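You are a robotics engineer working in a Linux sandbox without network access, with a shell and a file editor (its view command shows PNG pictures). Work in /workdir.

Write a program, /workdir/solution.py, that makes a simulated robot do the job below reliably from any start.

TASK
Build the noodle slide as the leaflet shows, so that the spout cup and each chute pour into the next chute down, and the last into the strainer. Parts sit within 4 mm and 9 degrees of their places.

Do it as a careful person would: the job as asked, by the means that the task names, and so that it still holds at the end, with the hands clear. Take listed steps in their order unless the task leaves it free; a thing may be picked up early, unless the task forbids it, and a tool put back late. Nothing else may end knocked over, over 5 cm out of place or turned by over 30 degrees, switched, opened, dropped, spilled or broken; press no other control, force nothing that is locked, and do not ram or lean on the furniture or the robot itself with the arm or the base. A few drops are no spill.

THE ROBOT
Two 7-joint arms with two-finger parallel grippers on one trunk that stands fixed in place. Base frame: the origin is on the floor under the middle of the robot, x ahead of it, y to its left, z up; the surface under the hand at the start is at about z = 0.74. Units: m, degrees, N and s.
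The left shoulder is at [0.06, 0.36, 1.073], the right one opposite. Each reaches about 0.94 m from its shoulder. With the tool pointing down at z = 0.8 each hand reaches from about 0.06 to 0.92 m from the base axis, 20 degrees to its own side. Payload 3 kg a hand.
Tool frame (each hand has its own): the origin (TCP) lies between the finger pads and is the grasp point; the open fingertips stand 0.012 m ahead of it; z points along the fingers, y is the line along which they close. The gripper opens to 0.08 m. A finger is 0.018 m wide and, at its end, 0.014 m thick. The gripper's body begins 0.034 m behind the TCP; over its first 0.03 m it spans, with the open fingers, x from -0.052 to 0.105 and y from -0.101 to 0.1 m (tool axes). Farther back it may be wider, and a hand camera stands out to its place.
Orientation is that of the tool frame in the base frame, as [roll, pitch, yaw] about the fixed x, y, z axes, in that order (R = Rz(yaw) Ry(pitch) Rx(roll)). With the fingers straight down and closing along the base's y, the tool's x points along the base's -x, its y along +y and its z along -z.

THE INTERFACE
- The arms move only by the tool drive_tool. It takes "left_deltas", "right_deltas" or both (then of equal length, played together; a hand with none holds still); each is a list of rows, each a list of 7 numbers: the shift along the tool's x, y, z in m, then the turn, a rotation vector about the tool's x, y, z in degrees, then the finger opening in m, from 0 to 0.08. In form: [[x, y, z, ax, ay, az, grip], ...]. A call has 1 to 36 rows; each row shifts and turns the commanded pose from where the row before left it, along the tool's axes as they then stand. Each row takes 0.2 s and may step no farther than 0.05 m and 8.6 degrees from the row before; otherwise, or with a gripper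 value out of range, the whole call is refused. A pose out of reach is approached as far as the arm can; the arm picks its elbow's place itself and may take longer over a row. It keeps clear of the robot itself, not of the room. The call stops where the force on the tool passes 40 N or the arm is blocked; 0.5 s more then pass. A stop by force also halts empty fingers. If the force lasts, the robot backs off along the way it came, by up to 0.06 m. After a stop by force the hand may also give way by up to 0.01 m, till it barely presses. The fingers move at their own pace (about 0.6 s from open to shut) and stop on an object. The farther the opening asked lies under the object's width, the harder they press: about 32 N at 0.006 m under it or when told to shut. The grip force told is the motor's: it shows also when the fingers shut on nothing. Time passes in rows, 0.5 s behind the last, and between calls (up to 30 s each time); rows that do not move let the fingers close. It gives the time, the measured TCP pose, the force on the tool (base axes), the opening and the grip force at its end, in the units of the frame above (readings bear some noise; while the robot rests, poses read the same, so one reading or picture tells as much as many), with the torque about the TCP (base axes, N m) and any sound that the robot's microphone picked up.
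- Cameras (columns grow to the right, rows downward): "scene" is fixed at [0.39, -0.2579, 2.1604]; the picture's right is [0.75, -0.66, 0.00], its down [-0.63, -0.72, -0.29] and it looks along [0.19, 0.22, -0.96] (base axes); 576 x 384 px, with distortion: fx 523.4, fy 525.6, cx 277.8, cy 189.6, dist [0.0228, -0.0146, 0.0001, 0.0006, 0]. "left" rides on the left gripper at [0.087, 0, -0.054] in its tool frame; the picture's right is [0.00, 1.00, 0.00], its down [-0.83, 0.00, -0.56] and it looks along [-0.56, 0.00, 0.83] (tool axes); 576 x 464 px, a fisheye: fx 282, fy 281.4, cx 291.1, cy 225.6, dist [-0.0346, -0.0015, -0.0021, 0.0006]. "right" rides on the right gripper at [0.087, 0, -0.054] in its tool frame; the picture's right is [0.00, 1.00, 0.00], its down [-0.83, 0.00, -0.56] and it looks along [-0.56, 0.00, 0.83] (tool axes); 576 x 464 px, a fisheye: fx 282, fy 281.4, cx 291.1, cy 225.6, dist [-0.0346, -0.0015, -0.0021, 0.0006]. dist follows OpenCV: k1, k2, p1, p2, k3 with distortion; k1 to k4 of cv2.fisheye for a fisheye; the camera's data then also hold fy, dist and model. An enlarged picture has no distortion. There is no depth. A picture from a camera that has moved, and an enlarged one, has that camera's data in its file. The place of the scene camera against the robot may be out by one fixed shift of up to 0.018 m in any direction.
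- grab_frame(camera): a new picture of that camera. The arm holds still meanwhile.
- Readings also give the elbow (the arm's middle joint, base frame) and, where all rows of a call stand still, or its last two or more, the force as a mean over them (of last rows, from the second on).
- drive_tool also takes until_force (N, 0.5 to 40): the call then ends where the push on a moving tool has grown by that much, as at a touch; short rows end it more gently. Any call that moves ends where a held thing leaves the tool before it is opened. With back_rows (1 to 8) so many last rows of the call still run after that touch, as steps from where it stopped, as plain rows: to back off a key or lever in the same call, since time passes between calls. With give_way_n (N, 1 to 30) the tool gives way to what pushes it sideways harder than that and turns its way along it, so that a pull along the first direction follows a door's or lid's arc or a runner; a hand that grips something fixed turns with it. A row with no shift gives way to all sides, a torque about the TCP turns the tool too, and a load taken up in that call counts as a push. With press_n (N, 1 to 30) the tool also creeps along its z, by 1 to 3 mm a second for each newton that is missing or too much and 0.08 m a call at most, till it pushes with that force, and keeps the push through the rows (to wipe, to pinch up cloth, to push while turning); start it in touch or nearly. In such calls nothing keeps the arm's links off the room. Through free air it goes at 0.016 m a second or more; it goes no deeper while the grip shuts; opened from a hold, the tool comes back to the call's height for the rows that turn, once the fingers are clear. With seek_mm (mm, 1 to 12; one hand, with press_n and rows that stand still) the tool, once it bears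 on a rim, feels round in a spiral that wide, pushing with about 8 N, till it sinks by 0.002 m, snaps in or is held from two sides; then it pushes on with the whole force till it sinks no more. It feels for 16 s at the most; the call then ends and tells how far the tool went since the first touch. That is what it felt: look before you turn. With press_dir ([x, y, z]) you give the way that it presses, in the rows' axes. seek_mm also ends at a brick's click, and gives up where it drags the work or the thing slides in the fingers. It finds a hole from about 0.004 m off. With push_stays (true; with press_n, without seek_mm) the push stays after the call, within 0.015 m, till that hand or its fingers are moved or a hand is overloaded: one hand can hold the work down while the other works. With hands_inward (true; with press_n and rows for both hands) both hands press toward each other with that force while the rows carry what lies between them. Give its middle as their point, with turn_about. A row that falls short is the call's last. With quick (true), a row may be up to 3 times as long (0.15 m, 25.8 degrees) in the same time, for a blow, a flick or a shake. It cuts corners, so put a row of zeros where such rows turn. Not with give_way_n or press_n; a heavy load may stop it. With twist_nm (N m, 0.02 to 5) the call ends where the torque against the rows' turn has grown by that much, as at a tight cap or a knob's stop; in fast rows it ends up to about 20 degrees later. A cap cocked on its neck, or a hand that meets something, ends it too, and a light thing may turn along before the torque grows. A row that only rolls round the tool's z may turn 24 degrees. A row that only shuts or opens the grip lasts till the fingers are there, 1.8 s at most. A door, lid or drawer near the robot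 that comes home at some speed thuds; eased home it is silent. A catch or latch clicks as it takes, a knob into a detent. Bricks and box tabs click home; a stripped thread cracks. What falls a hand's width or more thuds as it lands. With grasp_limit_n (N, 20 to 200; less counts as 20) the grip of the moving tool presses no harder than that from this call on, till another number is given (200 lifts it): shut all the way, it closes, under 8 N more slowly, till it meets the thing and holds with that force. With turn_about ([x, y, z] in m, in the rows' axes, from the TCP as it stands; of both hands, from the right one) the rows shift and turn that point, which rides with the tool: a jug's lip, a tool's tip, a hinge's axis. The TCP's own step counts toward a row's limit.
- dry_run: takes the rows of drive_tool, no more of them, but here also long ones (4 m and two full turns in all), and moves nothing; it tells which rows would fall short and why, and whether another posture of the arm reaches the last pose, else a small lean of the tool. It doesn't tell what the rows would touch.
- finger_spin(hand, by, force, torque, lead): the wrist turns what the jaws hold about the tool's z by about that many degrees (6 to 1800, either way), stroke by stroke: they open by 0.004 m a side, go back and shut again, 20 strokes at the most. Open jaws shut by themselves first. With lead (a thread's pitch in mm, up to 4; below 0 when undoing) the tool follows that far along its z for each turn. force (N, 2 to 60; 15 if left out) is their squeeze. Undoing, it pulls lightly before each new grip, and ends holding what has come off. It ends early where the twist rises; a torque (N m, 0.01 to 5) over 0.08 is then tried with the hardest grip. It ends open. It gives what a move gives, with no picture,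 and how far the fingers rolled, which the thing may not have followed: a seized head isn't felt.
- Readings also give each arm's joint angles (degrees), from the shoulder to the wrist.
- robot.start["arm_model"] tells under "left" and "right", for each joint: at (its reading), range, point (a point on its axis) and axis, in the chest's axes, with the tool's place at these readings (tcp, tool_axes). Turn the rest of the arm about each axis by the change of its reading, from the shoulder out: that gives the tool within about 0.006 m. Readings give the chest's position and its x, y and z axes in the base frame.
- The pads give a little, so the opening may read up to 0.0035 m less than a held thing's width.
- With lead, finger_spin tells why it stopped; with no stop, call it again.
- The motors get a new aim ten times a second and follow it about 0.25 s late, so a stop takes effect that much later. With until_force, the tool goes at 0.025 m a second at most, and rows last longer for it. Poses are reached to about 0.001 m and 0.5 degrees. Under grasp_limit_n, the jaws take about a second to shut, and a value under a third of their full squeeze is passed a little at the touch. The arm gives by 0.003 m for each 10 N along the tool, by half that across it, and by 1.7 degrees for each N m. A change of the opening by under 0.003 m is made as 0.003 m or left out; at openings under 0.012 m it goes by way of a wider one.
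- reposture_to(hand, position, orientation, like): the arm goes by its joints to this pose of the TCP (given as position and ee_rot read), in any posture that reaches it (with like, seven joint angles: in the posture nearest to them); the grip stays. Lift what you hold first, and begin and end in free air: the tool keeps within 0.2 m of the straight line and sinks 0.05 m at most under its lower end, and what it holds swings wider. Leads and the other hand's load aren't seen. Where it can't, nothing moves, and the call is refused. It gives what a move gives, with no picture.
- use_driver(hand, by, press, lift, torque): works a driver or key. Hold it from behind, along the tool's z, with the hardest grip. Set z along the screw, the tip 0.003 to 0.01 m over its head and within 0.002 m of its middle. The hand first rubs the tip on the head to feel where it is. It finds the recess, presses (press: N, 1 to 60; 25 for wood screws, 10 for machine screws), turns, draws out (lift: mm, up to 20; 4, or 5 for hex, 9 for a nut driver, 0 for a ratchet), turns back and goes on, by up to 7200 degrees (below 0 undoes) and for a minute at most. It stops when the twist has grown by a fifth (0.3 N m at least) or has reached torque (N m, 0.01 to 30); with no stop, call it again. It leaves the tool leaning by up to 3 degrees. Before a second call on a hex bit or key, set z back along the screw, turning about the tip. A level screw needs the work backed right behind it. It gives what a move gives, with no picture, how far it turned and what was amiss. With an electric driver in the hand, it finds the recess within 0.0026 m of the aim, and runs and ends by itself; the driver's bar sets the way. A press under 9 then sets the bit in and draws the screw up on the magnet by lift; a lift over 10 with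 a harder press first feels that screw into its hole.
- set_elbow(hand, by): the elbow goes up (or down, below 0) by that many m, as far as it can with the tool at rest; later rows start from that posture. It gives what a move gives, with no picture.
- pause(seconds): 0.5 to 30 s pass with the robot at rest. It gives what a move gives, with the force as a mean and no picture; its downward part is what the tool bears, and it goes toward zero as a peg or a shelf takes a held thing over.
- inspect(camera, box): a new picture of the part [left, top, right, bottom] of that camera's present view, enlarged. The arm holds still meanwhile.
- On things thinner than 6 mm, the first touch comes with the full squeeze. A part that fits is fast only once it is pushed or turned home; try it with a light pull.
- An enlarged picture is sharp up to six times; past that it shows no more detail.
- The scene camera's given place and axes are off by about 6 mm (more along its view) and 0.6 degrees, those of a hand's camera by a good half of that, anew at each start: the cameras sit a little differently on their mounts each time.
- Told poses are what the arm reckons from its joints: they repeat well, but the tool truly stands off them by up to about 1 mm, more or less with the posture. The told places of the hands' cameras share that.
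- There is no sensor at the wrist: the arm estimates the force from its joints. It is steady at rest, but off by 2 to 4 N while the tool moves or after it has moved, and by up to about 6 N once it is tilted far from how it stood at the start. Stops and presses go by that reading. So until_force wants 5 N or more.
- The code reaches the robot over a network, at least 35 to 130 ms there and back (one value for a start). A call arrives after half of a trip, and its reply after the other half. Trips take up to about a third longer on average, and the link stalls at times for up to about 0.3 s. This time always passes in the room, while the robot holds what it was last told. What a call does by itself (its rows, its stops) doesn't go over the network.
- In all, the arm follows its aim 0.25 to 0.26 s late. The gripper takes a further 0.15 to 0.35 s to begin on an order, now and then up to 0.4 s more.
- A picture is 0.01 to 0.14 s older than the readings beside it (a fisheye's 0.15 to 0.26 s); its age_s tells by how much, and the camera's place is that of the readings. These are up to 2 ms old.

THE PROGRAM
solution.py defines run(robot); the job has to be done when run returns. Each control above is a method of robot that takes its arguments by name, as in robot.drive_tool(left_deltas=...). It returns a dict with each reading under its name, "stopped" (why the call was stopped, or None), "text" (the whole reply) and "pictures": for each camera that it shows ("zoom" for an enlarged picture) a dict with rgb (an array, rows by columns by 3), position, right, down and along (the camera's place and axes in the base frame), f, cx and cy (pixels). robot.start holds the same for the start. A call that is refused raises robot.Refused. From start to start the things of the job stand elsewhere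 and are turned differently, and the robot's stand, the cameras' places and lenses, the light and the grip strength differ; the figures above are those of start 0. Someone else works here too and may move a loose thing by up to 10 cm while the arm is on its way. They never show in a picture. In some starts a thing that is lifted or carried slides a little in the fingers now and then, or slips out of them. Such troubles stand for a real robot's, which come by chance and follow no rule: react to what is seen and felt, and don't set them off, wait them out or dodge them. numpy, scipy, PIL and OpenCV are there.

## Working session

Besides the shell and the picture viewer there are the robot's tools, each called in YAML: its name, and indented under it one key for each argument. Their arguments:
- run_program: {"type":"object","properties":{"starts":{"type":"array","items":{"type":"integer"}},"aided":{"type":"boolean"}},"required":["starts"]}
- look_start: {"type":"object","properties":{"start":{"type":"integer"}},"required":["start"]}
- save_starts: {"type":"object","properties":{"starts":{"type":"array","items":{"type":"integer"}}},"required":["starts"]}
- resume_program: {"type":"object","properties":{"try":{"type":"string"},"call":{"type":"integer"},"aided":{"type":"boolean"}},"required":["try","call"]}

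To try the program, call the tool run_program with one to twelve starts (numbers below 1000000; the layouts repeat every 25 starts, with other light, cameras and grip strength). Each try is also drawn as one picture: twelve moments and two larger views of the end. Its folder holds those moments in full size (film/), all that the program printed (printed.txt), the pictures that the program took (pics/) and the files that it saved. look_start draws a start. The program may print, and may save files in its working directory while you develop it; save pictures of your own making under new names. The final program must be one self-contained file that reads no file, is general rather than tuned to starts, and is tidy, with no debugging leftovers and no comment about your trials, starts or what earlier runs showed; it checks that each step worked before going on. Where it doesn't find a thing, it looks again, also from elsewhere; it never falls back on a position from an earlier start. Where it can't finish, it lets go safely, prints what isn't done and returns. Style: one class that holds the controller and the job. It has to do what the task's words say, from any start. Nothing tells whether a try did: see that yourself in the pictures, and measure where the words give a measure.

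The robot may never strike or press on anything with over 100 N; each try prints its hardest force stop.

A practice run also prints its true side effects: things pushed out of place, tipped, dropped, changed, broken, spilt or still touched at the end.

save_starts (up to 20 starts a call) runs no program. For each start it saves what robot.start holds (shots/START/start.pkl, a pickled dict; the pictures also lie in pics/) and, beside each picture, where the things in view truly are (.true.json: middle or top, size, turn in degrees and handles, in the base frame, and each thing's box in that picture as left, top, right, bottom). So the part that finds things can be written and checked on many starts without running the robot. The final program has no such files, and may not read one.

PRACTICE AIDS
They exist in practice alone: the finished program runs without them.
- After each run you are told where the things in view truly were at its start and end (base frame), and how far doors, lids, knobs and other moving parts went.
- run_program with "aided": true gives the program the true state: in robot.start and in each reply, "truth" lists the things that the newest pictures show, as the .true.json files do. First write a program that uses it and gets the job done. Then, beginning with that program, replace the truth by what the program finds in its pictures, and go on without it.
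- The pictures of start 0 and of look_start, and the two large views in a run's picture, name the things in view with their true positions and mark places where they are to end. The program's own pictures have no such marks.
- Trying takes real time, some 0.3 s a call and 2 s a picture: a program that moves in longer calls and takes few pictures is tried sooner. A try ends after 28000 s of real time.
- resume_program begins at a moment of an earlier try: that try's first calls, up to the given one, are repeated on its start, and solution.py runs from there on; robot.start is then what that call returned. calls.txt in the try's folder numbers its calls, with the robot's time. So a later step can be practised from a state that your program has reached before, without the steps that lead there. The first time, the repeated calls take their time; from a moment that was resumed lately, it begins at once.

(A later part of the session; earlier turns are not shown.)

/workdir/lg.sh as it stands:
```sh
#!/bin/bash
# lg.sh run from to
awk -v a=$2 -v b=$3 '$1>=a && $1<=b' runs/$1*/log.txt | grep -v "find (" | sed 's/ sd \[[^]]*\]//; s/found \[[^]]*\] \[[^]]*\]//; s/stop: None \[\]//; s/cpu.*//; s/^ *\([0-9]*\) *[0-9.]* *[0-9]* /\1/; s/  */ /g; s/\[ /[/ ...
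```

```bash
cd /workdir && ./lg.sh 021_start11 205 242 160 | grep -v "press_n"; echo; ./lg.sh 021_start7 196 245 160 | grep -v "press_n\|drive\|PIC"
```

```text
205 fetch w 53.2 err [-0.2 0.3 0.1] yaw 0.2 lean 0.2/0 
205 plan spout cup left final=True effort 0.0 tilt -10 open 72/54 along 0 
207 PIC 54 left
207 fit1 spout cup like 0.25 share 0.65 step [-0.4 -0.3 -0. -0.3 0.3 -0.3] err [0.3 -1.1 -0.1] yaw 0.3 lean 0.4/0
207 fit1 basin like 0.24 share 0.11 step [1.2 -1.2 -0. -0. 0. -1.8] err [-2.4 -2.7 -0.] yaw -0.4 lean 0.0/0
207 fit1 tallest pillar like 0.47 share 0.74 step [0.3 -1.1 -0.2 0.2 -0.5 0.1] err [-1.2 -1.7 -0.2] yaw -1.3 lean 0.6/0
209 drive left 1 {'uf': 6} [746.3 22.9 979.6] F [-2. 0.7 0.] w 0.0532 stop: force [] 
209 lower twist 0 gap 0.2 err [-0.8 -0.2 -0.2] yaw 0.6 lean 0.0/0 
211 PIC 55 left
211 fit1 basin like 0.19 share 0.09 step [0.1 -0.5 -0. -0. 0. 0.2] err [-2.9 -2.9 -0.] yaw -0.2 lean 0.0/0
211 fit1 spout cup like 0.63 share 1.00 step [-1.5 1.7 -0.7 -0.3 -0.3 0.3] err [-1. -1.2 -0.7] yaw 1.1 lean 0.5/0
211 deliver ==== open 1 
211 plan lid right final=True effort 0.2 tilt -10 open 33/15 along 0 
214 set_elbow {'hand': 'right', 'by': 0.1} None
215 PIC 56 right
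215 exam lid like 0.61 share 1.00 step [-0.9 0.2 -0.1 -0. -0. 0.] err [-0.8 -0. 0.6] yaw 0.0 lean 0.0/0
216 drive right 4 {'uf': 7} [738.8 -425.2 770.1] F [2. -0.4 0.6] w 0.0331 
218 fetch w 14.1 err [-0.4 0.5 1.3] yaw 0.0 lean 0.2/0 
218 plan lid right final=True effort 0.1 tilt -10 open 33/15 along -0 
221 PIC 57 right
221 fit1 lid like 0.40 share 0.62 step [-0.3 0.1 -0.3 -0.2 -0.1 -0.] err [-0. 0.7 1.1] yaw 0.0 lean 0.3/0
221 fit1 basin like 0.05 share 0.16 step [0.8 1.9 -0.2 0. 0. 0.2] err [-1. -3.7 -0.2] yaw -0.0 lean 0.0/0
221 fit1 spout cup like 0.37 share 0.83 step [-3.1 1.8 -0.3 -0.3 0.3 0.] err [-0.9 0.1 -0.3] yaw 0.8 lean 0.4/0
221 deliver RAISES ("the spout cup doesn't sit right")
223 PIC 58 right
223 fit1 lid like 0.59 share 0.62 step [-0.1 0. -0.1 0.1 0.2 -0.] err [-0.9 0.1 0.1] yaw 0.0 lean 0.3/0
225 drive right 1 {'uf': 6} [776.3 -402.1 770.3] F [2.9 -0.8 0.9] w 0.0141 stop: force [] 
225 lower twist 0 gap -0.5 err [-1.1 -0.9 0.7] yaw 0.0 lean 0.3/0 
226 put_aside 
226 plan spout cup left final=True effort 0.0 tilt -10 open 72/54 along 0 
229 PIC 59 left
229 exam spout cup like 0.59 share 1.00 step [1.1 0.2 0.1 -0. -0. 0.2] err [-0.7 -0.9 -0.3] yaw 1.0 lean 0.4/0
230 drive left 4 {'uf': 7} [747.1 24.4 978.7] F [-1.3 0.4 0.9] w 0.0722 
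232 fetch w 52.1 err [-1. -0.3 0.3] yaw 1.2 lean 0.4/0 
232 plan spout cup left final=True effort 0.0 tilt -10 open 72/54 along -0 
234 PIC 60 left
234 fit1 spout cup like 0.24 share 0.60 step [0.2 0.3 0.1 0.1 -0.2 0.2] err [0.1 -0.3 -0.4] yaw 0.8 lean 0.2/0
234 deliver RAISES ("the chute isn't where it was")
237 PIC 61 right
239 PIC 62 right
241 PIC 63 right
241 fit3 basin like 0.12 share 0.27 step [-1.8 3.2 0.7 -0. -0. -0.3] err [0.3 -1.1 0.7] yaw -0.5 lean 0.0/0
241 fit3 chute like 0.59 share 0.91 step [-2.6 4.1 0.5 1.2 0.5 0.] err [0.6 -0.3 0.5] yaw -0.2 lean 1.3/0
241 check_slide RAISES ("the chute doesn't sit right")

197 fit1 spout cup like 0.29 share 0.61 step [-0.1 -1.3 0.6 -0.7 -0. 0.] err [-2. -0.7 0.4] yaw -0.3 lean 0.9/0
197 fit1 basin like 0.16 share 0.19 step [-1. 0. -0.1 -0. 0. 0.5] err [-1. 0.9 -0.1] yaw 0.2 lean 0.0/0
197 fit1 tallest pillar like 0.57 share 1.00 step [-0.6 -1.6 0.2 -0.1 0.5 -0.] err [-0.9 0.1 0.2] yaw 0.2 lean 0.5/0
199 lower twist 0 gap -0.3 err [-1.5 0.6 0.1] yaw 0.2 lean 0.0/1 
201 fit1 basin like 0.15 share 0.12 step [-0.5 -0.2 -0.1 -0. -0. -0.2] err [-1.2 1.4 -0.1] yaw 0.0 lean 0.0/0
201 fit1 spout cup like 0.54 share 1.00 step [0.8 0.9 0.1 -0.1 0.2 -0.1] err [-0.4 -0.1 0.1] yaw 0.2 lean 0.2/0
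201 deliver ==== open 1 
201 plan lid right final=True effort 0.4 tilt -30 open 33/15 along 0 
204 exam lid like 0.75 share 0.91 step [0.5 -0.3 0. 0. -0. 0.] err [0.2 -1.1 0.4] yaw 0.0 lean 0.0/0
207 fetch w 14.2 err [-0.2 -1.3 0.8] yaw 0.0 lean 0.2/1 
207 plan lid right final=True effort 0.2 tilt -30 open 33/15 along -0 
208 !!SLID spout cup lid [0.2 -2.8 -1.3] tilt 1 z 1.027
209 fit1 lid like 0.52 share 0.55 step [0.1 -0.3 -0. 0.2 -0.9 0.] err [1. -0.9 -0.4] yaw 0.0 lean 0.7/1
209 fit1 basin like 0.05 share 0.04 step [0. 0.6 -0.1 -0. -0. -0.2] err [-0.4 0.9 -0.1] yaw 0.1 lean 0.0/0
209 fit1 spout cup like 0.33 share 0.49 step [2.3 1.8 0.1 -0.4 0.2 0.8] err [0.6 -1.5 0.1] yaw 1.0 lean 0.4/0
211 lower twist 0 gap -0.7 err [0.1 -0.8 0.3] yaw 0.0 lean 0.0/0 
213 fit1 basin like 0.03 share 0.07 step [1.1 1. -0. -0. -0. -0.4] err [0.1 -0.1 -0.] yaw -0.1 lean 0.0/0
213 fit1 lid like 0.67 share 0.89 step [-2.5 2.8 -0.2 0.1 -0.5 0.] err [0.6 -1.1 0.] yaw 0.0 lean 0.5/0
213 deliver RAISES ("the lid doesn't sit right")
213 plan lid left final=True effort 0.0 tilt 0 open 33/15 along 0 
216 exam lid like 0.65 share 1.00 step [1.2 -1.3 -0.1 0. 0. -0.] err [-0.6 0.2 -0.] yaw 0.0 lean 0.5/0
219 fetch w 14.2 err [-0.6 0. 0.] yaw 0.0 lean 0.4/0 
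219 plan lid left final=True effort 0.0 tilt 0 open 33/15 along -0 
221 fit1 lid like 0.62 share 0.66 step [-0.2 0.7 0.1 1.5 0.6 -0.] err [-0.4 -0.2 0.] yaw 0.0 lean 1.8/0
221 fit1 basin like 0.16 share 0.27 step [-2. 0.1 -0.2 0. -0. 0.] err [-1. 2.9 -0.2] yaw 0.3 lean 0.0/0
221 fit1 spout cup like 0.56 share 0.88 step [3.1 1.3 0.3 0.2 0.3 0.1] err [-0.2 -0.4 0.3] yaw 0.4 lean 0.3/0
221 deliver RAISES ("the spout cup doesn't sit right")
223 set_elbow {'hand': 'left', 'by': 0.1} None
224 fit1 lid like 0.40 share 0.66 step [0.1 -0.3 0.2 -1.1 -0.3 0.] err [-0.6 -0.5 1.6] yaw 0.0 lean 1.1/1
226 lower twist 0 gap 0.2 err [-0.7 0.5 0.6] yaw 0.0 lean 0.2/0 
227 put_aside 
227 plan spout cup left final=True effort 0.0 tilt 0 open 72/54 along 0 
229 exam spout cup like 0.61 share 1.00 step [0.1 0.3 0. 0. -0.1 -0.2] err [0.1 -0.5 0.3] yaw 0.2 lean 0.2/0
232 fetch w 53.5 err [-0.4 -0.5 -0.] yaw 0.3 lean 0.3/0 
232 plan spout cup left final=True effort 0.0 tilt 0 open 72/54 along -0 
234 fit1 spout cup like 0.47 share 0.80 step [0.1 0.2 0.1 0.2 -0.1 1.] err [-0.4 -0.3 0.] yaw 1.2 lean 0.6/1
234 fit1 basin like 0.16 share 0.22 step [-1.2 0.7 -0.1 0. -0. -0.4] err [-0.3 4.1 -0.1] yaw -0.1 lean 0.0/0
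234 fit1 tallest pillar like 0.67 share 1.00 step [0.4 -3.6 -0.3 0.1 -0.2 -0.1] err [0.4 0.6 -0.3] yaw -0.2 lean 0.3/0
234 deliver RAISES ("the tallest pillar doesn't sit right")
237 set_elbow {'hand': 'left', 'by': 0.1} None
238 fit1 spout cup like 0.49 share 0.80 step [0.4 0. 0.1 0. -0.2 0.4] err [-0.5 0.5 1.5] yaw 1.8 lean 0.7/1
240 lower twist 0 gap 1.0 err [-0. -0.2 -0.5] yaw 1.6 lean 0.1/0 
241 put_aside 
241 plan tallest pillar left final=True effort 0.0 tilt 0 open 30/12 along 0 
243 exam tallest pillar like 0.63 share 1.00 step [-0.5 0. 0. -0.1 0.2 -1.8] err [0.3 0.8 -0.3] yaw -2.0 lean 0.0/0
```

```bash
cd /workdir && ./lg.sh 021_start3 92 107 230 | grep -v "press_n"; echo; grep -B4 "planned anew" runs/021_start7/log.txt runs/021_start12/log.txt -h | sed 's/  */ /g; s/cpu.*//' | grep -v PIC | cut -c1-170
```

```text
93 drive left 1 {'uf': 6} [802.1 -20.9 804.7] F [-0.3 2.4 1.8] w 0.0112 stop: force [] 
93 lower twist 0 gap 1.5 err [-1.2 -0.1 -0.2] yaw -0.1 lean 0.0/0 
95 PIC 26 left
95 fit1 basin like 0.39 share 0.26 step [0.1 0.1 -0. -0. 0. -0.1] err [-0.3 -0.3 -0.] yaw -0.2 lean 0.0/0
95 fit1 shortest pillar like 0.18 share 1.00 step [0.3 0. -0. -0.2 -0.3 -0.] err [-0. -0.2 -0.] yaw -0.2 lean 0.4/0
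95 deliver ==== open 8 
95 plan chute left final=True effort 1.0 tilt -30 open 64/46 along 0 
97 PIC 27 left
97 exam chute like 0.28 share 1.00 step [0.6 -0.3 0. -0. 0. -0.4] err [0.4 -0.3 -0.1] yaw 0.1 lean 0.0/0
98 drive left 4 {'uf': 7} [705.2 319.6 789.3] F [-0.1 0.8 -0.4] w 0.0643 
100 drive left 2 {} [704.6 319.7 839.4] F [-1.2 -1. -1.2] w 0.0347 stop: stopped in row 2 (left hand): the held thing left the tool; the commanded pose is now the md one [] 
101 fetch RAISES ('the chute slipped out of the fingers')
104 look_for RAISES ('the right hand fell short')
106 look_for RAISES ('the right hand fell short')

 183 366.4 654 deliver ==== open 2 
 183 366.4 655 plan spout cup left final=True effort 0.0 tilt 0 open 72/54 along 0 
 186 374.4 669 exam spout cup like 0.27 share 1.00 step [ -0.2 -1.8 0.2 0. -0.1 -23. ] err [-0.6 -0. -0.3] yaw -25.8 lean 0.1/0
 186 374.4 669 fetch RAISES RuntimeError('the grip has to be planned anew')
 186 374.4 670 plan spout cup left final=True effort 0.0 tilt 0 open 72/54 along 0 
 188 377.3 676 exam spout cup like 0.27 share 1.00 step [ 0.4 -0.2 0.2 0. -0.1 -25.8] err [-0.9 -0.1 -0.3] yaw -51.6 lean 0.2/0
 188 377.3 676 fetch RAISES RuntimeError('the grip has to be planned anew')
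 188 377.3 676 plan spout cup left final=True effort 0.0 tilt 0 open 72/54 along 0 
 190 381.6 684 exam spout cup like 0.51 share 1.00 step [-0.6 0.2 0.1 0.2 0.1 51.5] err [-0.4 -0.1 -0.3] yaw -0.2 lean 0.2/0
 190 381.6 684 fetch RAISES RuntimeError('the grip has to be planned anew')
--
 165 341.1 599 deliver ==== open 2 
 165 341.1 602 plan spout cup right final=False effort 5.0 tilt 0 open 72/54 along 0 
 168 351.2 617 exam spout cup like 0.30 share 1.00 step [ -1.2 0.2 -0.1 0. 0. -20.4] err [-0.6 0.2 0.4] yaw -23.3 lean 0.0/0
 168 351.2 617 fetch RAISES RuntimeError('the grip has to be planned anew')
 168 351.2 617 plan spout cup right final=True effort 1.4 tilt -30 open 72/54 along 0 
 170 357.9 631 exam spout cup like 0.70 share 1.00 step [ 0.7 -0.2 -0. -0.1 0. 24.3] err [0.1 0.4 0.4] yaw 0.9 lean 0.1/0
 170 357.9 631 fetch RAISES RuntimeError('the grip has to be planned anew')
```

```bash
cd /workdir && ls runs/021_start3/film | tr '\n' ' '; python3 - <<'E'
import cv2,glob
f=sorted(glob.glob('/workdir/runs/021_start3/film/*'))
import numpy as np
im=[cv2.imread(x) for x in f]; print([i.shape for i in im][:2])
cv2.imwrite('/workdir/v/a.png',np.hstack([im[8],im[10]]))
E
```

```text
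00_0s.png 01_17s.png 02_29s.png 03_76s.png 04_90s.png 05_110s.png 06_125s.png 07_151s.png 08_171s.png 09_211s.png 10_234s.png 11_259s.png [(400, 640, 3), (400, 640, 3)]
```

View /workdir/v/a.png

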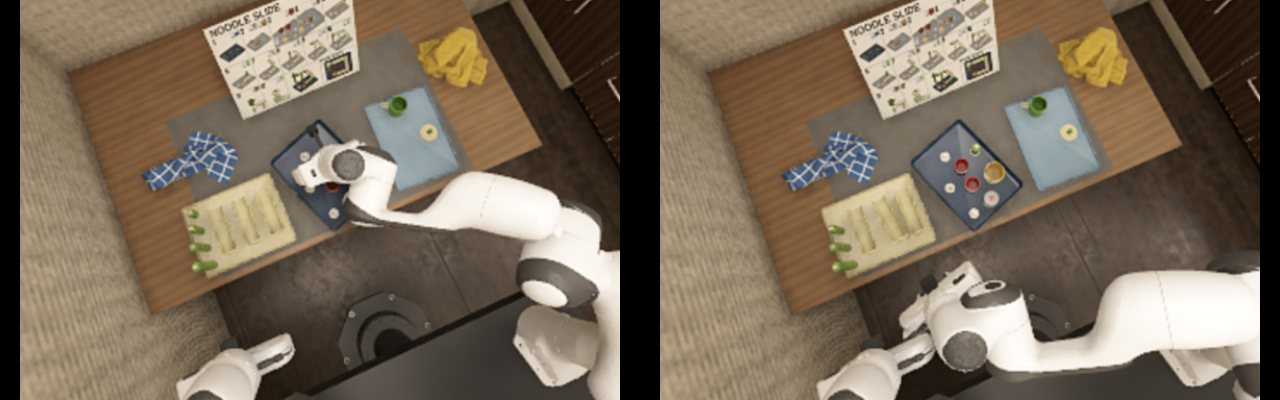

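```bash
cd /workdir && wc -l src/*.py dev_tail.py && cat src/50_job.py
```

```text
   24 src/00_head.py
  245 src/10_geometry.py
  121 src/20_kit.py
  155 src/30_arm.py
  355 src/40_vision.py
  648 src/50_job.py
  113 dev_tail.py
 1661 total


# ---------------------------------------------------------------- the job

HOVER = 50 * MM
DETOUR_EFFORT = 5.0
LIKE_ENOUGH = 0.2
# Poses of the left hand as (x, y, z, yaw, tilt); the right hand's are their mirror images.
PARKING = (0.4, 0.38, 1.1, 0, 0)
LOOKOUTS = ((0.62, 0.36, 1.02, -50, 5), (0.56, 0.2, 1.04, 0, 0), (0.6, 0.02, 1.0, 55, 10))
TABLE_SPOTS = [(0.72, 0.0), (0.72, -0.33), (0.72, 0.33)]
# Plays, from firm to loose, of the basin, of a part in the fingers and of a part on its seat.
BASIN_PLAYS = ((1.5, 1.5, 1, 0.1, 0.1, 0.5), (8, 8, 1, 0.1, 0.1, 3))
HELD_PLAYS = ((1.2, 0.7, 1.2, 0.3, 1.5, 0.7), (3, 0.7, 3, 0.7, 5, 1), (8, 0.7, 8, 1, 14, 1.5))
SEATED_PLAYS = ((1.5, 1.5, 1, 1, 1, 2), (3, 3, 3, 6, 6, 4), (8, 8, 7, 12, 12, 10))


class NoodleSlide:
    """The controller and the job. Whatever doesn't work raises RuntimeError, and is taken up anew.

    Each thing has a pose, which is None while it is missing, and once it is built in, a seat on the basin.
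    """

    def __init__(self, robot):
        start = robot.start
        self.robot, self.reading = robot, start
        self.shoulder = {hand: np.add(start["chest position"], start["arm_model"][hand]["point"][0]) for hand in HANDS}
        self.mount = {hand: inverse(self.tool(hand)) @ camera_of(start["pictures"][hand]) for hand in HANDS}
        self.opening = dict.fromkeys(HANDS, WIDE_OPEN)
        self.white = {}
        largest_first = sorted((name for name, _ in STEPS), key=lambda name: -model(name).size)
        self.things = [Record(name=name, pose=None, seat=None, last_seen=None, alarms=0, detours=0)
                       for name in ["basin", "blue tray", "cream tray", "leaflet", *largest_first]]
        self.basin, self.leaflet = self.things[0], self.things[3]
        self.trays, self.parts = self.things[1:3], self.things[4:]
        self.held = None
        self.slide_in_doubt = False

    # ------------------------------------------------------------ what stands where

    def known(self, things, but=()):
        return [thing for thing in things if thing.pose is not None and not any(thing is other for other in but)]

    def solids(self, but=()):
        """The solids of all things that are known."""
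        return [body for thing in self.known(self.things, but) for body in placed(KINDS[thing.name].solids, thing.pose)]

    def obstacles(self, but=()):
        """All that a hand has to keep clear of."""
        wall = max([NEAREST_WALL] + [tray.pose[1, 3] + WALL_BEYOND_TRAY for tray in self.known(self.trays)])
        return self.solids([*but, self.held and self.held.part]) + placed(WALL, pose((0, wall, 0)))

    def built(self):
        """The parts that are built in, highest first."""
        return sorted((part for part in self.parts if part.seat is not None), key=lambda part: -part.seat[2, 3])

    def top_of_tower(self, seat):
        """The highest part that is built over the same peg or ring as the seat, if there is one."""
        return next((part for part in self.built() if np.allclose(part.seat[:2, 3], seat[:2, 3])), None)

    def open_steps(self):
        return [(name, seat) for name, seat in STEPS
                if not any(np.allclose(place_of(part.seat), place_of(seat)) for part in self.built())]

    def note_basin(self, at):
        """Notes where the basin stands, and with it all that is built on it."""
        self.basin.pose = upright((*place_of(at)[:2], TABLE_HEIGHT), yaw_of(at))
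        for part in self.built():
            part.pose = self.basin.pose @ part.seat

    @staticmethod
    def note_missing(thing):
        thing.last_seen, thing.pose, thing.seat = thing.pose, None, None

    @staticmethod
    def is_over(vessel, spots):
        return (abs(apply(inverse(vessel.pose), spots))[:, :2] < KINDS[vessel.name].solids[0].high[:2]).all(1)

    def floor_under(self, spots):
        """The height at which a part would stand on each spot."""
        heights = np.full(len(spots), TABLE_HEIGHT)
        for thing in self.known([self.basin, *self.trays]):
            heights[self.is_over(thing, spots)] += KINDS[thing.name].solids[0].outline[-1, 1]
        return heights

    # ------------------------------------------------------------ moving

    def tool(self, hand):
        at = pose(self.reading[hand + "_position"])
        at[:3, :3] = Rotation.from_euler("xyz", self.reading[hand + "_ee_rot"], degrees=True).as_matrix()
        return at

    def gap(self, hand):
        return self.reading[hand + "_gripper_width"]

    def command(self, control, **arguments):
        """Gives the robot one order, and follows the held part by the readings."""
        try:
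            self.reading = control(**arguments)
        except self.robot.Refused as refusal:
            raise RuntimeError(f"the robot refused: {refusal}") from refusal
        if self.held:
            hand, part, grip = self.held.hand, self.held.part, self.held.grip
            part.pose = self.tool(hand) @ inverse(grip.tool)
            if self.gap(hand) < grip.width - 6 * MM or "left the tool" in (self.reading["stopped"] or ""):
                self.note_missing(part)
                self.let_go(hand, grip.opening)
                raise RuntimeError(f"the {part.name} slipped out of the fingers")

    def drive(self, hand, poses=(), opening=None, rest=0, **options):
        """Sets the fingers, leads the tool through the poses and lets it rest. Tells why it stopped, if it did."""
        track = [self.tool(hand)]
        if opening is not None:
            self.opening[hand] = float(min(opening, WIDE_OPEN))
            track.append(track[0])
        for index, at in enumerate(poses):
            track += [*track[-1:] * (index > 0), *glide(self.shoulder[hand], track[-1], at)]
        track = np.array(track + track[-1:] * rest)
        rows = np.column_stack([step_between(track[:-1], track[1:]), np.full(len(track) - 1, self.opening[hand])])
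        for first in range(0, len(rows), 36):
            self.command(self.robot.drive_tool, **{hand + "_deltas": rows[first:first + 36].tolist()}, **options)
            if self.reading["stopped"]:
                break
        return self.reading["stopped"]

    def move(self, hand, *poses, opening=None, rest=2):
        """Drives through free air and makes sure that the tool gets there."""
        for _ in range(2):
            stopped = self.drive(hand, poses, opening, rest)
            if stopped:
                self.rise(hand)
                raise RuntimeError(f"the {hand} hand was stopped: {stopped}")
            poses, opening = poses[-1:], None
            miss = step_between(self.tool(hand), poses[0])
            if length(miss[:3]) < 5 * MM and length(miss[3:]) < 2:
                return
        raise RuntimeError(f"the {hand} hand fell short")

    def rise(self, hand):
        """Frees a hand that may be hemmed in."""
        if self.tool(hand)[2, 3] < PARKING[2]:
            self.drive(hand, [raised(self.tool(hand), HOVER)], until_force=8)

    def raise_elbow(self, hand):
        """Keeps the forearm where the planning takes it to be."""
        if length(self.reading[hand + "_elbow"] - posture(self.shoulder[hand], self.tool(hand)).elbow) > 0.07:
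            self.command(self.robot.set_elbow, hand=hand, by=0.1)

    def way_to(self, hand, goal):
        holding = self.held and self.held.hand == hand
        balls = laden(self.held.part.name, self.held.grip) if holding else hand_balls(self.opening[hand])
        return route(self.shoulder[hand], self.tool(hand), goal, balls, self.obstacles())

    def go(self, hand, goal):
        corners = self.way_to(hand, goal)
        if not corners:
            self.rise(hand)
            raise RuntimeError(f"the {hand} hand has no free way")
        self.move(hand, *corners)

    @staticmethod
    def station(hand, x, y, z, yaw, tilt):
        side = 1 if hand == "left" else -1
        return pointing((x, side * y, z), side * yaw, tilt)

    def park(self, hand):
        parking = self.station(hand, *PARKING)
        miss = step_between(self.tool(hand), parking)
        if length(miss[:3]) > 0.02 or length(miss[3:]) > 10:
            self.go(hand, parking)

    def make_room(self, hand):
        self.park(HANDS[1 - HANDS.index(hand)])

    # ------------------------------------------------------------ finding

    def look(self, hand):
        """A view from the hand's camera, less the hand itself."""
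        picture, tool = self.robot.grab_frame(camera=hand)["pictures"][hand], self.tool(hand)
        rgb, lens, slopes = picture["rgb"], lens_of(picture), gradients(picture["rgb"])
        view = Record(hand=hand, tool=tool, camera=tool @ self.mount[hand], lens=lens, spread={}, gradients=slopes,
                      colours=colour_maps(rgb, self.white.setdefault(hand, white_of(rgb))), edges=edge_maps(*slopes),
                      free=lens_circle(lens, rgb.shape[:2]))
        return without(view, moved(hand_balls(self.gap(hand)), tool))

    def look_about(self, spot, count, hands=HANDS):
        """Views of a spot from above and from different sides."""
        tools = pointing((0, 0, 0), np.arange(0, 360, 15)[:, None], np.array([-25, -10, 5, 20])).reshape(-1, 4, 4)
        cameras = tools @ CAMERA
        sights = cameras[:, :3, 2]
        tools[:, :3, 3] = spot + sights * ((0.22 + cameras[:, 2, 3]) / sights[:, 2])[:, None] - place_of(cameras)
        efforts = np.array([strain(posture(self.shoulder[hand], tools).joints) for hand in hands])
        solids = self.solids()
        efforts += [hidden(spot[None] + 0.03 * UP, eye, solids)[0] * 5 for eye in place_of(tools @ CAMERA)]
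        views = []
        while len(views) < count and np.isfinite(efforts).any():
            side, index = np.unravel_index(np.argmin(efforts), efforts.shape)
            hand, efforts[side, index] = hands[side], np.inf
            self.make_room(hand)
            corners = self.way_to(hand, tools[index])
            if corners:
                self.move(hand, *corners)
                views.append(self.look(hand))
                efforts += 4 * ramp(dot(sights, sights[index]), 0.75, 1.0) + 0.5
                efforts[side] -= 0.5
        return views

    def find(self, thing, views):
        """Searches the views for a missing thing. Tells whether it is found."""
        shape, period = model(thing.name), KINDS[thing.name].period
        step = float(np.clip(shape.size / 20, 5 * MM, 20 * MM))
        spots = np.stack(np.meshgrid(np.arange(0.48, 1.15, step), np.arange(-0.8, 0.8, step), TABLE_HEIGHT), -1)
        spots = spots.reshape(-1, 3)
        if KINDS[thing.name].holds:
            spots[:, 2] = self.floor_under(spots)
        carried = self.built() if thing is self.basin else []
        unexplained = views
        for part in self.known(self.parts, carried):
            spots = spots[length(spots - place_of(part.pose)) > 0.02]
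            unexplained = [without(view, moved(outline_balls(part.name), part.pose)) for view in unexplained]
        count = int(np.radians(period) * shape.size / 2.5 / step) + 1 if period > 90 else 1
        turns = upright(yaw=np.arange(count) * period / count)
        others = self.solids(carried)
        found = [examine(thing.name, at, views, others) for at in search(thing.name, spots, turns, step, unexplained)]
        if thing.last_seen is not None and thing is not self.basin:
            found.append(best_fit(thing.name, thing.last_seen, views[:3], others, SEATED_PLAYS))
        best = max(found, key=lambda each: each.likeness, default=None)
        if best and best.likeness > LIKE_ENOUGH:
            thing.pose = best.pose
        return thing.pose is not None

    def look_for(self, thing):
        """Looks for a thing round where it was last seen, and then all over the table."""
        views, spots = [], [] if thing.last_seen is None else [place_of(thing.last_seen)[:2]]
        for spot in spots + TABLE_SPOTS:
            views += self.look_about(np.array([*spot, TABLE_HEIGHT + 0.02]), 2)
            if self.find(thing, views):
                return
        raise RuntimeError(f"the {thing.name} isn't to be seen")

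    def calibrate(self, views):
        """Finds how the cameras sit on their mounts: each must see its own open pads, and all the same basin."""
        def unpacked(values):
            *mounts, basin = nudged(given, values.reshape(3, 6) * [MM, MM, MM, 1, 1, 1])
            return dict(zip(HANDS, mounts)), basin

        def misfits(values):
            mounts, basin = unpacked(values)
            steps = [step_between(basin if name == "basin" else view.tool, view.tool @ mounts[view.hand] @ at)
                     for (name, view), at in zip(sightings, seen)]
            return np.concatenate([*map(np.dot, weights, steps),
                                   values / ([5, 5, 5, 0.5, 0.5, 0.5] * 2 + [50, 50, 0.5, 0.02, 0.02, 50])])

        given = np.array([*self.mount.values(), self.basin.pose])
        sightings = [("open pads", view) for view in views]
        sightings += [("basin", view) for view in views if in_sight(view, model("basin").points, given[2]).mean() > 0.6]
        for play in ((8, 8, 6, 0.7, 0.7, 2), (3, 3, 3, 0.7, 0.7, 0.7), (3, 3, 3, 0.7, 0.7, 0.7)):
            seen, weights = [], []
            for name, view in sightings:
                expected, scatter = (self.basin.pose, 0.6 * MM) if name == "basin" else (view.tool, 0.2 * MM)
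                found = measure(name, expected, [view if name == "basin" else unmasked(view)], [], play, expected)
                seen.append(inverse(view.camera) @ found.pose)
                weights.append(inverse(np.linalg.cholesky(found.doubt / 4 + np.diag([scatter] * 3 + [0.04] * 3) ** 2)))
            self.mount, basin = unpacked(least_squares(misfits, np.zeros(18), loss="soft_l1").x)
            self.note_basin(basin)
            for view in views:
                view.camera = view.tool @ self.mount[view.hand]

    def survey(self):
        """Looks over the table with both cameras, and finds what they show."""
        views = []
        for hand in HANDS:
            self.make_room(hand)
            for lookout in LOOKOUTS:
                self.go(hand, self.station(hand, *lookout))
                views.append(self.look(hand))
            if self.basin.pose is None and not self.find(self.basin, views):
                self.look_for(self.basin)
            views += self.look_about(place_of(self.basin.pose) + 0.02 * UP, 1, (hand,))
        self.note_basin(self.basin.pose)
        self.calibrate(views)
        for thing in self.things[1:]:
            self.find(thing, views)

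    # ------------------------------------------------------------ checking

    def raise_alarm(self, part):
        """Has a part looked for that a view doesn't show; views that keep missing it are taken for poor ones."""
< truncated lines 298-378 >
...yaw=np.unique(np.linspace(min(twists), max(twists), 3)))])
        tools = places[:, None] @ stops[:, None, None] @ tools
        strains = np.array([strain(posture(self.shoulder[hand], tools).joints).max(0) for hand in hands])
        return strains[..., which.ravel()] + [grip.cost / 2 for grip in grips]

    def ways(self, part, start, ends, twists, surcharge=0.0):
        """Ways to bring a part from the start (None: from the hand that holds it) to one of the ends, easiest first."""
        def fits(place, turns):
            key = (hand, grip.opening, turns, np.round(place @ grip.tool + 1e-9, 4).tobytes())
            if key not in tested:
                places = [*raised(place, np.linspace(0, HOVER, 5)), *place @ upright(yaw=turns)]
                tested[key] = is_free(self.shoulder[hand], places @ grip.tool, hand_balls(grip.opening), MM, obstacles)
            return tested[key]

        obstacles, tested, routes_left = self.obstacles([part]), {}, 8
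        hands, grips = ((self.held.hand,), [self.held.grip]) if start is None else (HANDS, grips_of(part.name))
        efforts = self.efforts(ends, grips, hands, twists) + surcharge
        if start is not None:
            efforts += self.efforts(start[None], grips, hands)
        for index in np.argsort(efforts, axis=None)[:np.isfinite(efforts).sum()]:
            side, which_end, which_grip = np.unravel_index(index, efforts.shape)
            hand, end, grip = hands[side], ends[which_end], grips[which_grip]
            if routes_left and (start is None or fits(start, (0,))) and fits(end, twists):
                lifted = self.tool(hand) if start is None else raised(start @ grip.tool, HOVER)
                goal, routes_left = raised(end @ grip.tool, HOVER), routes_left - 1
                corners = route(self.shoulder[hand], lifted, goal, laden(part.name, grip), obstacles)
                if corners and (start is None or route(self.shoulder[hand], self.station(hand, *PARKING), lifted,
                                                       hand_balls(grip.opening), obstacles)):
                    yield Record(part=part, hand=hand, grip=grip, end=end, corners=corners, effort=efforts.flat[index])

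    def spare_places(self, part):
        """Poses on the trays in which the part would stand clear of all others."""
        balls, places = outline_balls(part.name)[::7] + [0, 0, 0, 0.02], []
        chance, others = np.random.default_rng(0), self.obstacles([part, *self.trays])
        for tray in self.trays:
            spots = chance.uniform(-1, 1, (1500, 3)) * (KINDS[tray.name].solids[0].high - 0.04) * [1, 1, 0]
            tried = raised(tray.pose, TRAY_FLOOR) @ upright(spots, chance.uniform(0, 360, len(spots)))
            places += islice((at for at in tried if not touches(moved(balls, at), others)), 90)
        return np.reshape(places, (-1, 4, 4))

    def plan(self, parts, seat):
        """The easiest way to bring one of the parts to the seat, or to a spare place from which there is a way on."""
        name = parts[0].name
        twists, goals, grips = KINDS[name].twists, fitting_turns(name, self.basin.pose @ seat), grips_of(name)
        starts = [(part, None if self.held else part.pose) for part in parts]
        ways = [way for part, start in starts for way in islice(self.ways(part, start, goals, twists), 1)]
        direct = min(ways, key=lambda way: way.effort, default=None)
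        if direct and (self.held or direct.part.detours or direct.effort < DETOUR_EFFORT):
            return Record(**vars(direct), final=True)
        last_leg = self.efforts(goals, grips, HANDS, twists).min(1, keepdims=True)
        for part, start in starts:
            places = self.spare_places(part)
            onward = (self.efforts(places, grips, HANDS) + last_leg).min((0, 2))[:, None] + DETOUR_EFFORT
            for way in self.ways(part, start, places, (0,), onward):
                if direct and direct.effort < way.effort:
                    break
                if any(self.ways(part, way.end, goals, twists)):
                    return Record(**vars(way), final=False)
        if not direct:
            raise RuntimeError(f"there is no way to bring the {name} to its seat")
        return Record(**vars(direct), final=True)

    def building_effort(self, basin):
        """Roughly how hard the hands would find it to reach all seats, with the basin at this pose."""
        total = 0
        for name, seat in STEPS:
            goals = fitting_turns(name, basin @ seat)[:4 if KINDS[name].period else 1]
            efforts = self.efforts(goals, grips_of(name), HANDS, KINDS[name].twists).min((1, 2))
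            on_the_left = np.mean([part.pose[1, 3] for part in self.parts if part.name == name]) > 0
            total += min(*efforts + DETOUR_EFFORT * np.array([on_the_left, not on_the_left]), 30)
        return total

    def basin_slides(self):
        """Free paths on which the basin slides to the table's near edge and turns there, the most useful first."""
        def near_edge(name, at):
            return apply(at, model(name).points)[:, 0].min()

        def slide(start, aside, turn):
            pull = max(near_edge("basin", start @ upright(yaw=turn)) - table_edge, 0)
            shares = np.linspace(0, 1, 9)[1:]
            return pose(np.outer(shares, (-pull, aside, 0))) @ start @ upright(yaw=shares * turn)

        table_edge = min(near_edge(tray.name, tray.pose) for tray in self.trays) - TRAY_FROM_EDGE
        rim, slides = outline_balls("basin")[::9] + [0, 0, 0, 6 * MM], []
        for aside in np.arange(-4, 5) * 0.02:
            pull = slide(self.basin.pose, aside, 0)
            if touches(moved(rim, pull), self.solids([self.basin, self.leaflet])):
                continue
            slides.append((self.building_effort(pull[-1]) + 4 * abs(aside), pull[-1:]))
            for turn in (-90, -60, -30, 30, 60, 90):
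                swing = slide(pull[-1], 0, turn)
                if not touches(moved(rim, swing), self.solids([self.basin])):
                    effort = self.building_effort(swing[-1]) + 4 * abs(aside) + 1 + abs(turn) / 90
                    slides.append((effort, np.vstack([pull[-1:], swing])))
        staying = self.building_effort(self.basin.pose) - 0.5
        return [path for effort, path in sorted(slides, key=lambda each: each[0]) if effort < staying]

    # ------------------------------------------------------------ handling

    def hover(self, hand, tool, opening):
        """Brings the empty hand over a pose, and gives its view from there."""
        self.make_room(hand)
        self.opening[hand] = min(opening, WIDE_OPEN)
        self.go(hand, raised(tool, HOVER))
        self.raise_elbow(hand)
        view = self.look(hand)
        self.watch(view)
        return view

    def grasp(self, hand, tool, width):
        """Lowers the hovering hand to a pose close under it, and shuts it on something of this width."""
        if not is_near(raised(tool, HOVER), self.tool(hand)):
            raise RuntimeError("the grip has to be planned anew")
        opening = self.opening[hand]
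        if self.drive(hand, [raised(tool, HOVER - 3 * MM), tool], until_force=7):
            self.move(hand, raised(tool, HOVER))
            raise RuntimeError(f"the {hand} hand met something on its way down")
        self.drive(hand, opening=0, rest=1)
        if abs(self.gap(hand) - width) > 4 * MM:
            self.let_go(hand, opening)
            raise RuntimeError(f"the {hand} hand didn't get its grip")

    def let_go(self, hand, opening):
        self.held = None
        self.move(hand, raised(self.tool(hand), HOVER), opening=opening)

    def slide_basin(self, hand, grip, path):
        self.check_basin([self.hover(hand, self.basin.pose @ grip, 22 * MM)])
        self.grasp(hand, self.basin.pose @ grip, 3 * MM)
        stopped = self.drive(hand, path @ grip, until_force=25)
        self.note_basin(self.tool(hand) @ inverse(grip))
        self.slide_in_doubt = True
        self.let_go(hand, 18 * MM)
        if stopped:
            raise RuntimeError("the basin didn't slide freely")

    def draw_basin_near(self):
        """Slides the basin by its near wall to where the hands reach all of it."""
        self.catch_up()
        square = upright(yaw=wrap(yaw_of(self.basin.pose), 90) - yaw_of(self.basin.pose))
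        grips = square @ pointing((1.5 * MM - BASIN_HALF @ abs(square[:2, 0]) * MM, 0, 33 * MM), np.array([-90, 90]))
        obstacles = self.obstacles([self.basin])
        for path in self.basin_slides():
            tools = np.vstack([[self.basin.pose], path])[:, None] @ grips
            efforts = np.array([strain(posture(self.shoulder[hand], tools).joints).max(0) for hand in HANDS])
            side, which = np.unravel_index(np.argmin(efforts), efforts.shape)
            if is_free(self.shoulder[HANDS[side]], tools[:, which], hand_balls(22 * MM), 3 * MM, obstacles):
                return self.slide_basin(HANDS[side], grips[which], path)

    def fetch(self):
        """Picks up the next step's part by a grip that will bring it on; but first, whatever is loose in the basin."""
        loose = sorted((part for part in self.parts if part.seat is None), key=lambda part: -part.pose[2, 3])
        astray = [part for part in loose if self.is_over(self.basin, place_of(part.pose))[0]][:1]
        name, seat = next(step for step in self.open_steps() if not astray or step[0] == astray[0].name)
        way = self.plan(astray or [part for part in loose if part.name == name], seat)
        part, hand, grip = way.part, way.hand, way.grip
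        self.check_loose(part, self.hover(hand, part.pose @ grip.tool, grip.opening))
        self.grasp(hand, part.pose @ grip.tool, grip.width)
        askew = step_between(part.pose @ grip.tool, self.tool(hand)) * [1, 0, 1, 0, 1, 0]
        self.held = Record(hand=hand, part=part, grip=Record(**{**vars(grip), "tool": nudged(grip.tool, askew)}))
        self.move(hand, raised(self.tool(hand), HOVER), rest=0)

    def lower(self, goal, depth=0.0, twists=(0,)):
        """Lowers the held part to its goal, and twists it under a light push if need be. Tells at which twist it sank."""
        def height():
            return part.pose[2, 3] - goal[2, 3]

        hand, part, grip = self.held.hand, self.held.part, self.held.grip.tool
        if not is_near(raised(goal @ grip, HOVER), self.tool(hand)):
            raise RuntimeError("the way down has to be planned anew")
        push = {"press_n": 7, "press_dir": (-UP @ (goal @ grip)[:3, :3]).tolist()}
        self.move(hand, raised(goal, depth + 5 * MM) @ grip, rest=1)
        self.drive(hand, [raised(goal, -3 * MM) @ grip], until_force=6)
        for before, twist in zip((0, *twists), twists):
            if twist != before:
                self.drive(hand, [part.pose @ upright(yaw=twist - before) @ grip], rest=1, **push)
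            if abs(height()) > 1.8 * MM and height() < 0.7 * depth:
                self.drive(hand, rest=4, **push)
            if height() < 0.6 * depth:
                break
        if -4.5 * MM < height() < max(0.4 * depth, 3 * MM):
            return twist
        self.slide_in_doubt = True
        self.move(hand, raised(self.tool(hand), HOVER - height()))
        raise RuntimeError(f"the {part.name} didn't sink into its place")

    def carry(self, way):
        """Carries the held part to over the end of its way, and gives the view from there."""
        self.move(way.hand, *way.corners)
        self.raise_elbow(way.hand)
        view = self.look(way.hand)
        self.check_held(view)
        self.watch(view)
        return view

    def set_down(self, way):
        """Sets the held part down at a spare place."""
        self.carry(way)
        self.lower(way.end)
        self.let_go(way.hand, way.grip.opening)
        way.part.pose, way.part.detours = way.end, way.part.detours + 1

    def put_aside(self):
        """Sets down on a tray what is held, if anything is."""
        if self.held:
            self.make_room(self.held.hand)
            way = next(self.ways(self.held.part, None, self.spare_places(self.held.part), (0,)), None)
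            if not way:
                raise RuntimeError(f"there is no room for the {self.held.part.name}")
            self.set_down(way)

    def deliver(self, seat):
        """Puts the held part on its seat, or down where another grip can take it over."""
        hand, part, kind_of_part = self.held.hand, self.held.part, KINDS[self.held.part.name]
        self.make_room(hand)
        way = self.plan([part], seat)
        if not way.final:
            return self.set_down(way)
        seat, support = inverse(self.basin.pose) @ way.end, self.top_of_tower(seat)
        view = self.carry(way)
        goal = self.check_basin([view]) @ seat
        if support:
            goal[:3, 3] = place_of(self.check_seated(support, [view]) @ inverse(support.seat) @ seat)
        twist = self.lower(goal, kind_of_part.depth, kind_of_part.twists)
        part.seat = seat @ upright(yaw=twist)
        self.let_go(hand, way.grip.opening)
        self.note_basin(self.basin.pose)
        view = self.look(hand)
        self.check_basin([view])
        self.check_seated(part, [view])

    # ------------------------------------------------------------ the whole

    def build(self):
        """Takes the leaflet's open steps in their order, and looks the finished slide over."""
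        for _ in range(5 * len(STEPS)):
            self.catch_up()
            if not self.open_steps():
                return self.check_slide()
            name, seat = self.open_steps()[0]
            if not self.held:
                self.fetch()
            elif self.held.part.name == name:
                self.deliver(seat)
            else:
                self.put_aside()
        raise RuntimeError("the work doesn't get on")

    def withdraw(self):
        """Sets down what is still held, and takes both hands away."""
        self.persist(self.put_aside, 2)
        if self.held:
            hand = self.held.hand
            self.drive(hand, [raised(self.tool(hand), TABLE_HEIGHT - self.held.part.pose[2, 3])], until_force=6)
            self.let_go(hand, WIDE_OPEN)
        for hand in HANDS:
            self.park(hand)

    @staticmethod
    def persist(action, tries):
        """Takes an action up anew until it has worked. Tells whether it has."""
        for _ in range(tries):
            try:
                action()
                return True
            except RuntimeError as trouble:
                print(f"Trouble: {trouble}.")
        return False

    def run(self):
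        done = self.persist(self.survey, 3) and self.persist(self.draw_basin_near, 5) and self.persist(self.build, 20)
        self.persist(self.withdraw, 4)
        if done:
            print("The noodle slide is built.")
        else:
            print("Not done:", ", ".join(name for name, _ in self.open_steps()) or "the last check")


def run(robot):
    NoodleSlide(robot).run()
```

```bash
cd /workdir && sed -n 292,382p src/50_job.py
```

```text
                self.note_missing(part)
            else:
                self.slide_in_doubt = True
            raise RuntimeError(f"the {part.name} isn't where it was")

    def watch(self, view):
        """Makes sure that no part near the hand has left its place."""
        for part in self.known(self.parts, [self.held and self.held.part]):
            if is_gone(part.name, part.pose, view, self.solids([part])):
                self.raise_alarm(part)

    def check_basin(self, views):
        """Measures the basin anew, if the views show enough of it, and tells its pose as they show it."""
        found = best_fit("basin", self.basin.pose, views, self.solids([self.basin]), BASIN_PLAYS)
        if found.likeness < 0.75 * LIKE_ENOUGH:
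            return self.basin.pose
        self.note_basin(found.pose)
        return found.pose

    def check_loose(self, part, view):
        """Measures a loose part anew."""
        found = examine(part.name, part.pose, [view], self.solids([part]))
        if found.likeness < LIKE_ENOUGH / 2:
            self.raise_alarm(part)
        else:
            part.pose = raised(found.pose, part.pose[2, 3] - found.pose[2, 3])

    def check_held(self, view):
        """Measures how the held part sits in the fingers."""
        part = self.held.part
        found = best_fit(part.name, part.pose, [view], [], HELD_PLAYS, view.tool)
        part.pose, self.held.grip.tool = found.pose, inverse(found.pose) @ view.tool

    def check_seated(self, part, views):
        """Makes sure that a built part sits in its place, and tells its pose as the views show it."""
        middle = upright(apply(part.pose, model(part.name).middle)[0])
        found = best_fit(part.name, part.pose, views, self.solids([part]), SEATED_PLAYS, middle)
        if found.likeness < 0.75 * LIKE_ENOUGH:
            if found.share < 0.5:
                return part.pose
            self.note_missing(part)
            raise RuntimeError(f"the {part.name} has left its seat")
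        miss = step_between(middle, found.pose @ inverse(part.pose) @ middle)
        if length(miss[:3]) > 3.5 * MM or lean_of(found.pose) > 6.5 or KINDS[part.name].period and abs(miss[5]) > 8:
            part.pose, part.seat = found.pose, None
            raise RuntimeError(f"the {part.name} doesn't sit right")
        return found.pose

    def check_slide(self):
        """Looks the slide over from several sides: the top of each tower tells whether it stands right."""
        views = self.look_about(place_of(self.basin.pose) + 0.08 * UP, 3)
        tops = [part for part in self.built() if part is self.top_of_tower(part.seat)]
        fits = [measure(thing.name, thing.pose, views, self.solids([thing]), BASIN_PLAYS[1])
                for thing in (self.basin, *tops)]
        if np.median([fit.likeness for fit in fits]) < 0.75 * LIKE_ENOUGH:
            self.note_missing(self.basin)
            if not self.find(self.basin, views):
                self.look_for(self.basin)
            self.note_basin(self.basin.pose)
        self.check_basin(views)
        for part in tops:
            self.check_seated(part, views)
        self.slide_in_doubt = False

    def catch_up(self):
        """Finds all things that are missing."""
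        for thing in self.things:
            if thing.pose is None:
                self.look_for(thing)
        if self.slide_in_doubt:
            self.check_slide()

    # ------------------------------------------------------------ planning

    def efforts(self, places, grips, hands, twists=(0,)):
        """How hard it is for each hand to set a part down at each place by each grip, and to turn it there."""
        tools, which = np.unique([grip.tool for grip in grips], axis=0, return_inverse=True)
        stops = np.array([upright(HOVER * UP), *upright(yaw=np.unique(np.linspace(min(twists), max(twists), 3)))])
        tools = places[:, None] @ stops[:, None, None] @ tools
        strains = np.array([strain(posture(self.shoulder[hand], tools).joints).max(0) for hand in hands])
        return strains[..., which.ravel()] + [grip.cost / 2 for grip in grips]

    def ways(self, part, start, ends, twists, surcharge=0.0):
        """Ways to bring a part from the start (None: from the hand that holds it) to one of the ends, easiest first."""
        def fits(place, turns):
            key = (hand, grip.opening, turns, np.round(place @ grip.tool + 1e-9, 4).tobytes())
            if key not in tested:
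                places = [*raised(place, np.linspace(0, HOVER, 5)), *place @ upright(yaw=turns)]
                tested[key] = is_free(self.shoulder[hand], places @ grip.tool, hand_balls(grip.opening), MM, obstacles)
            return tested[key]
```

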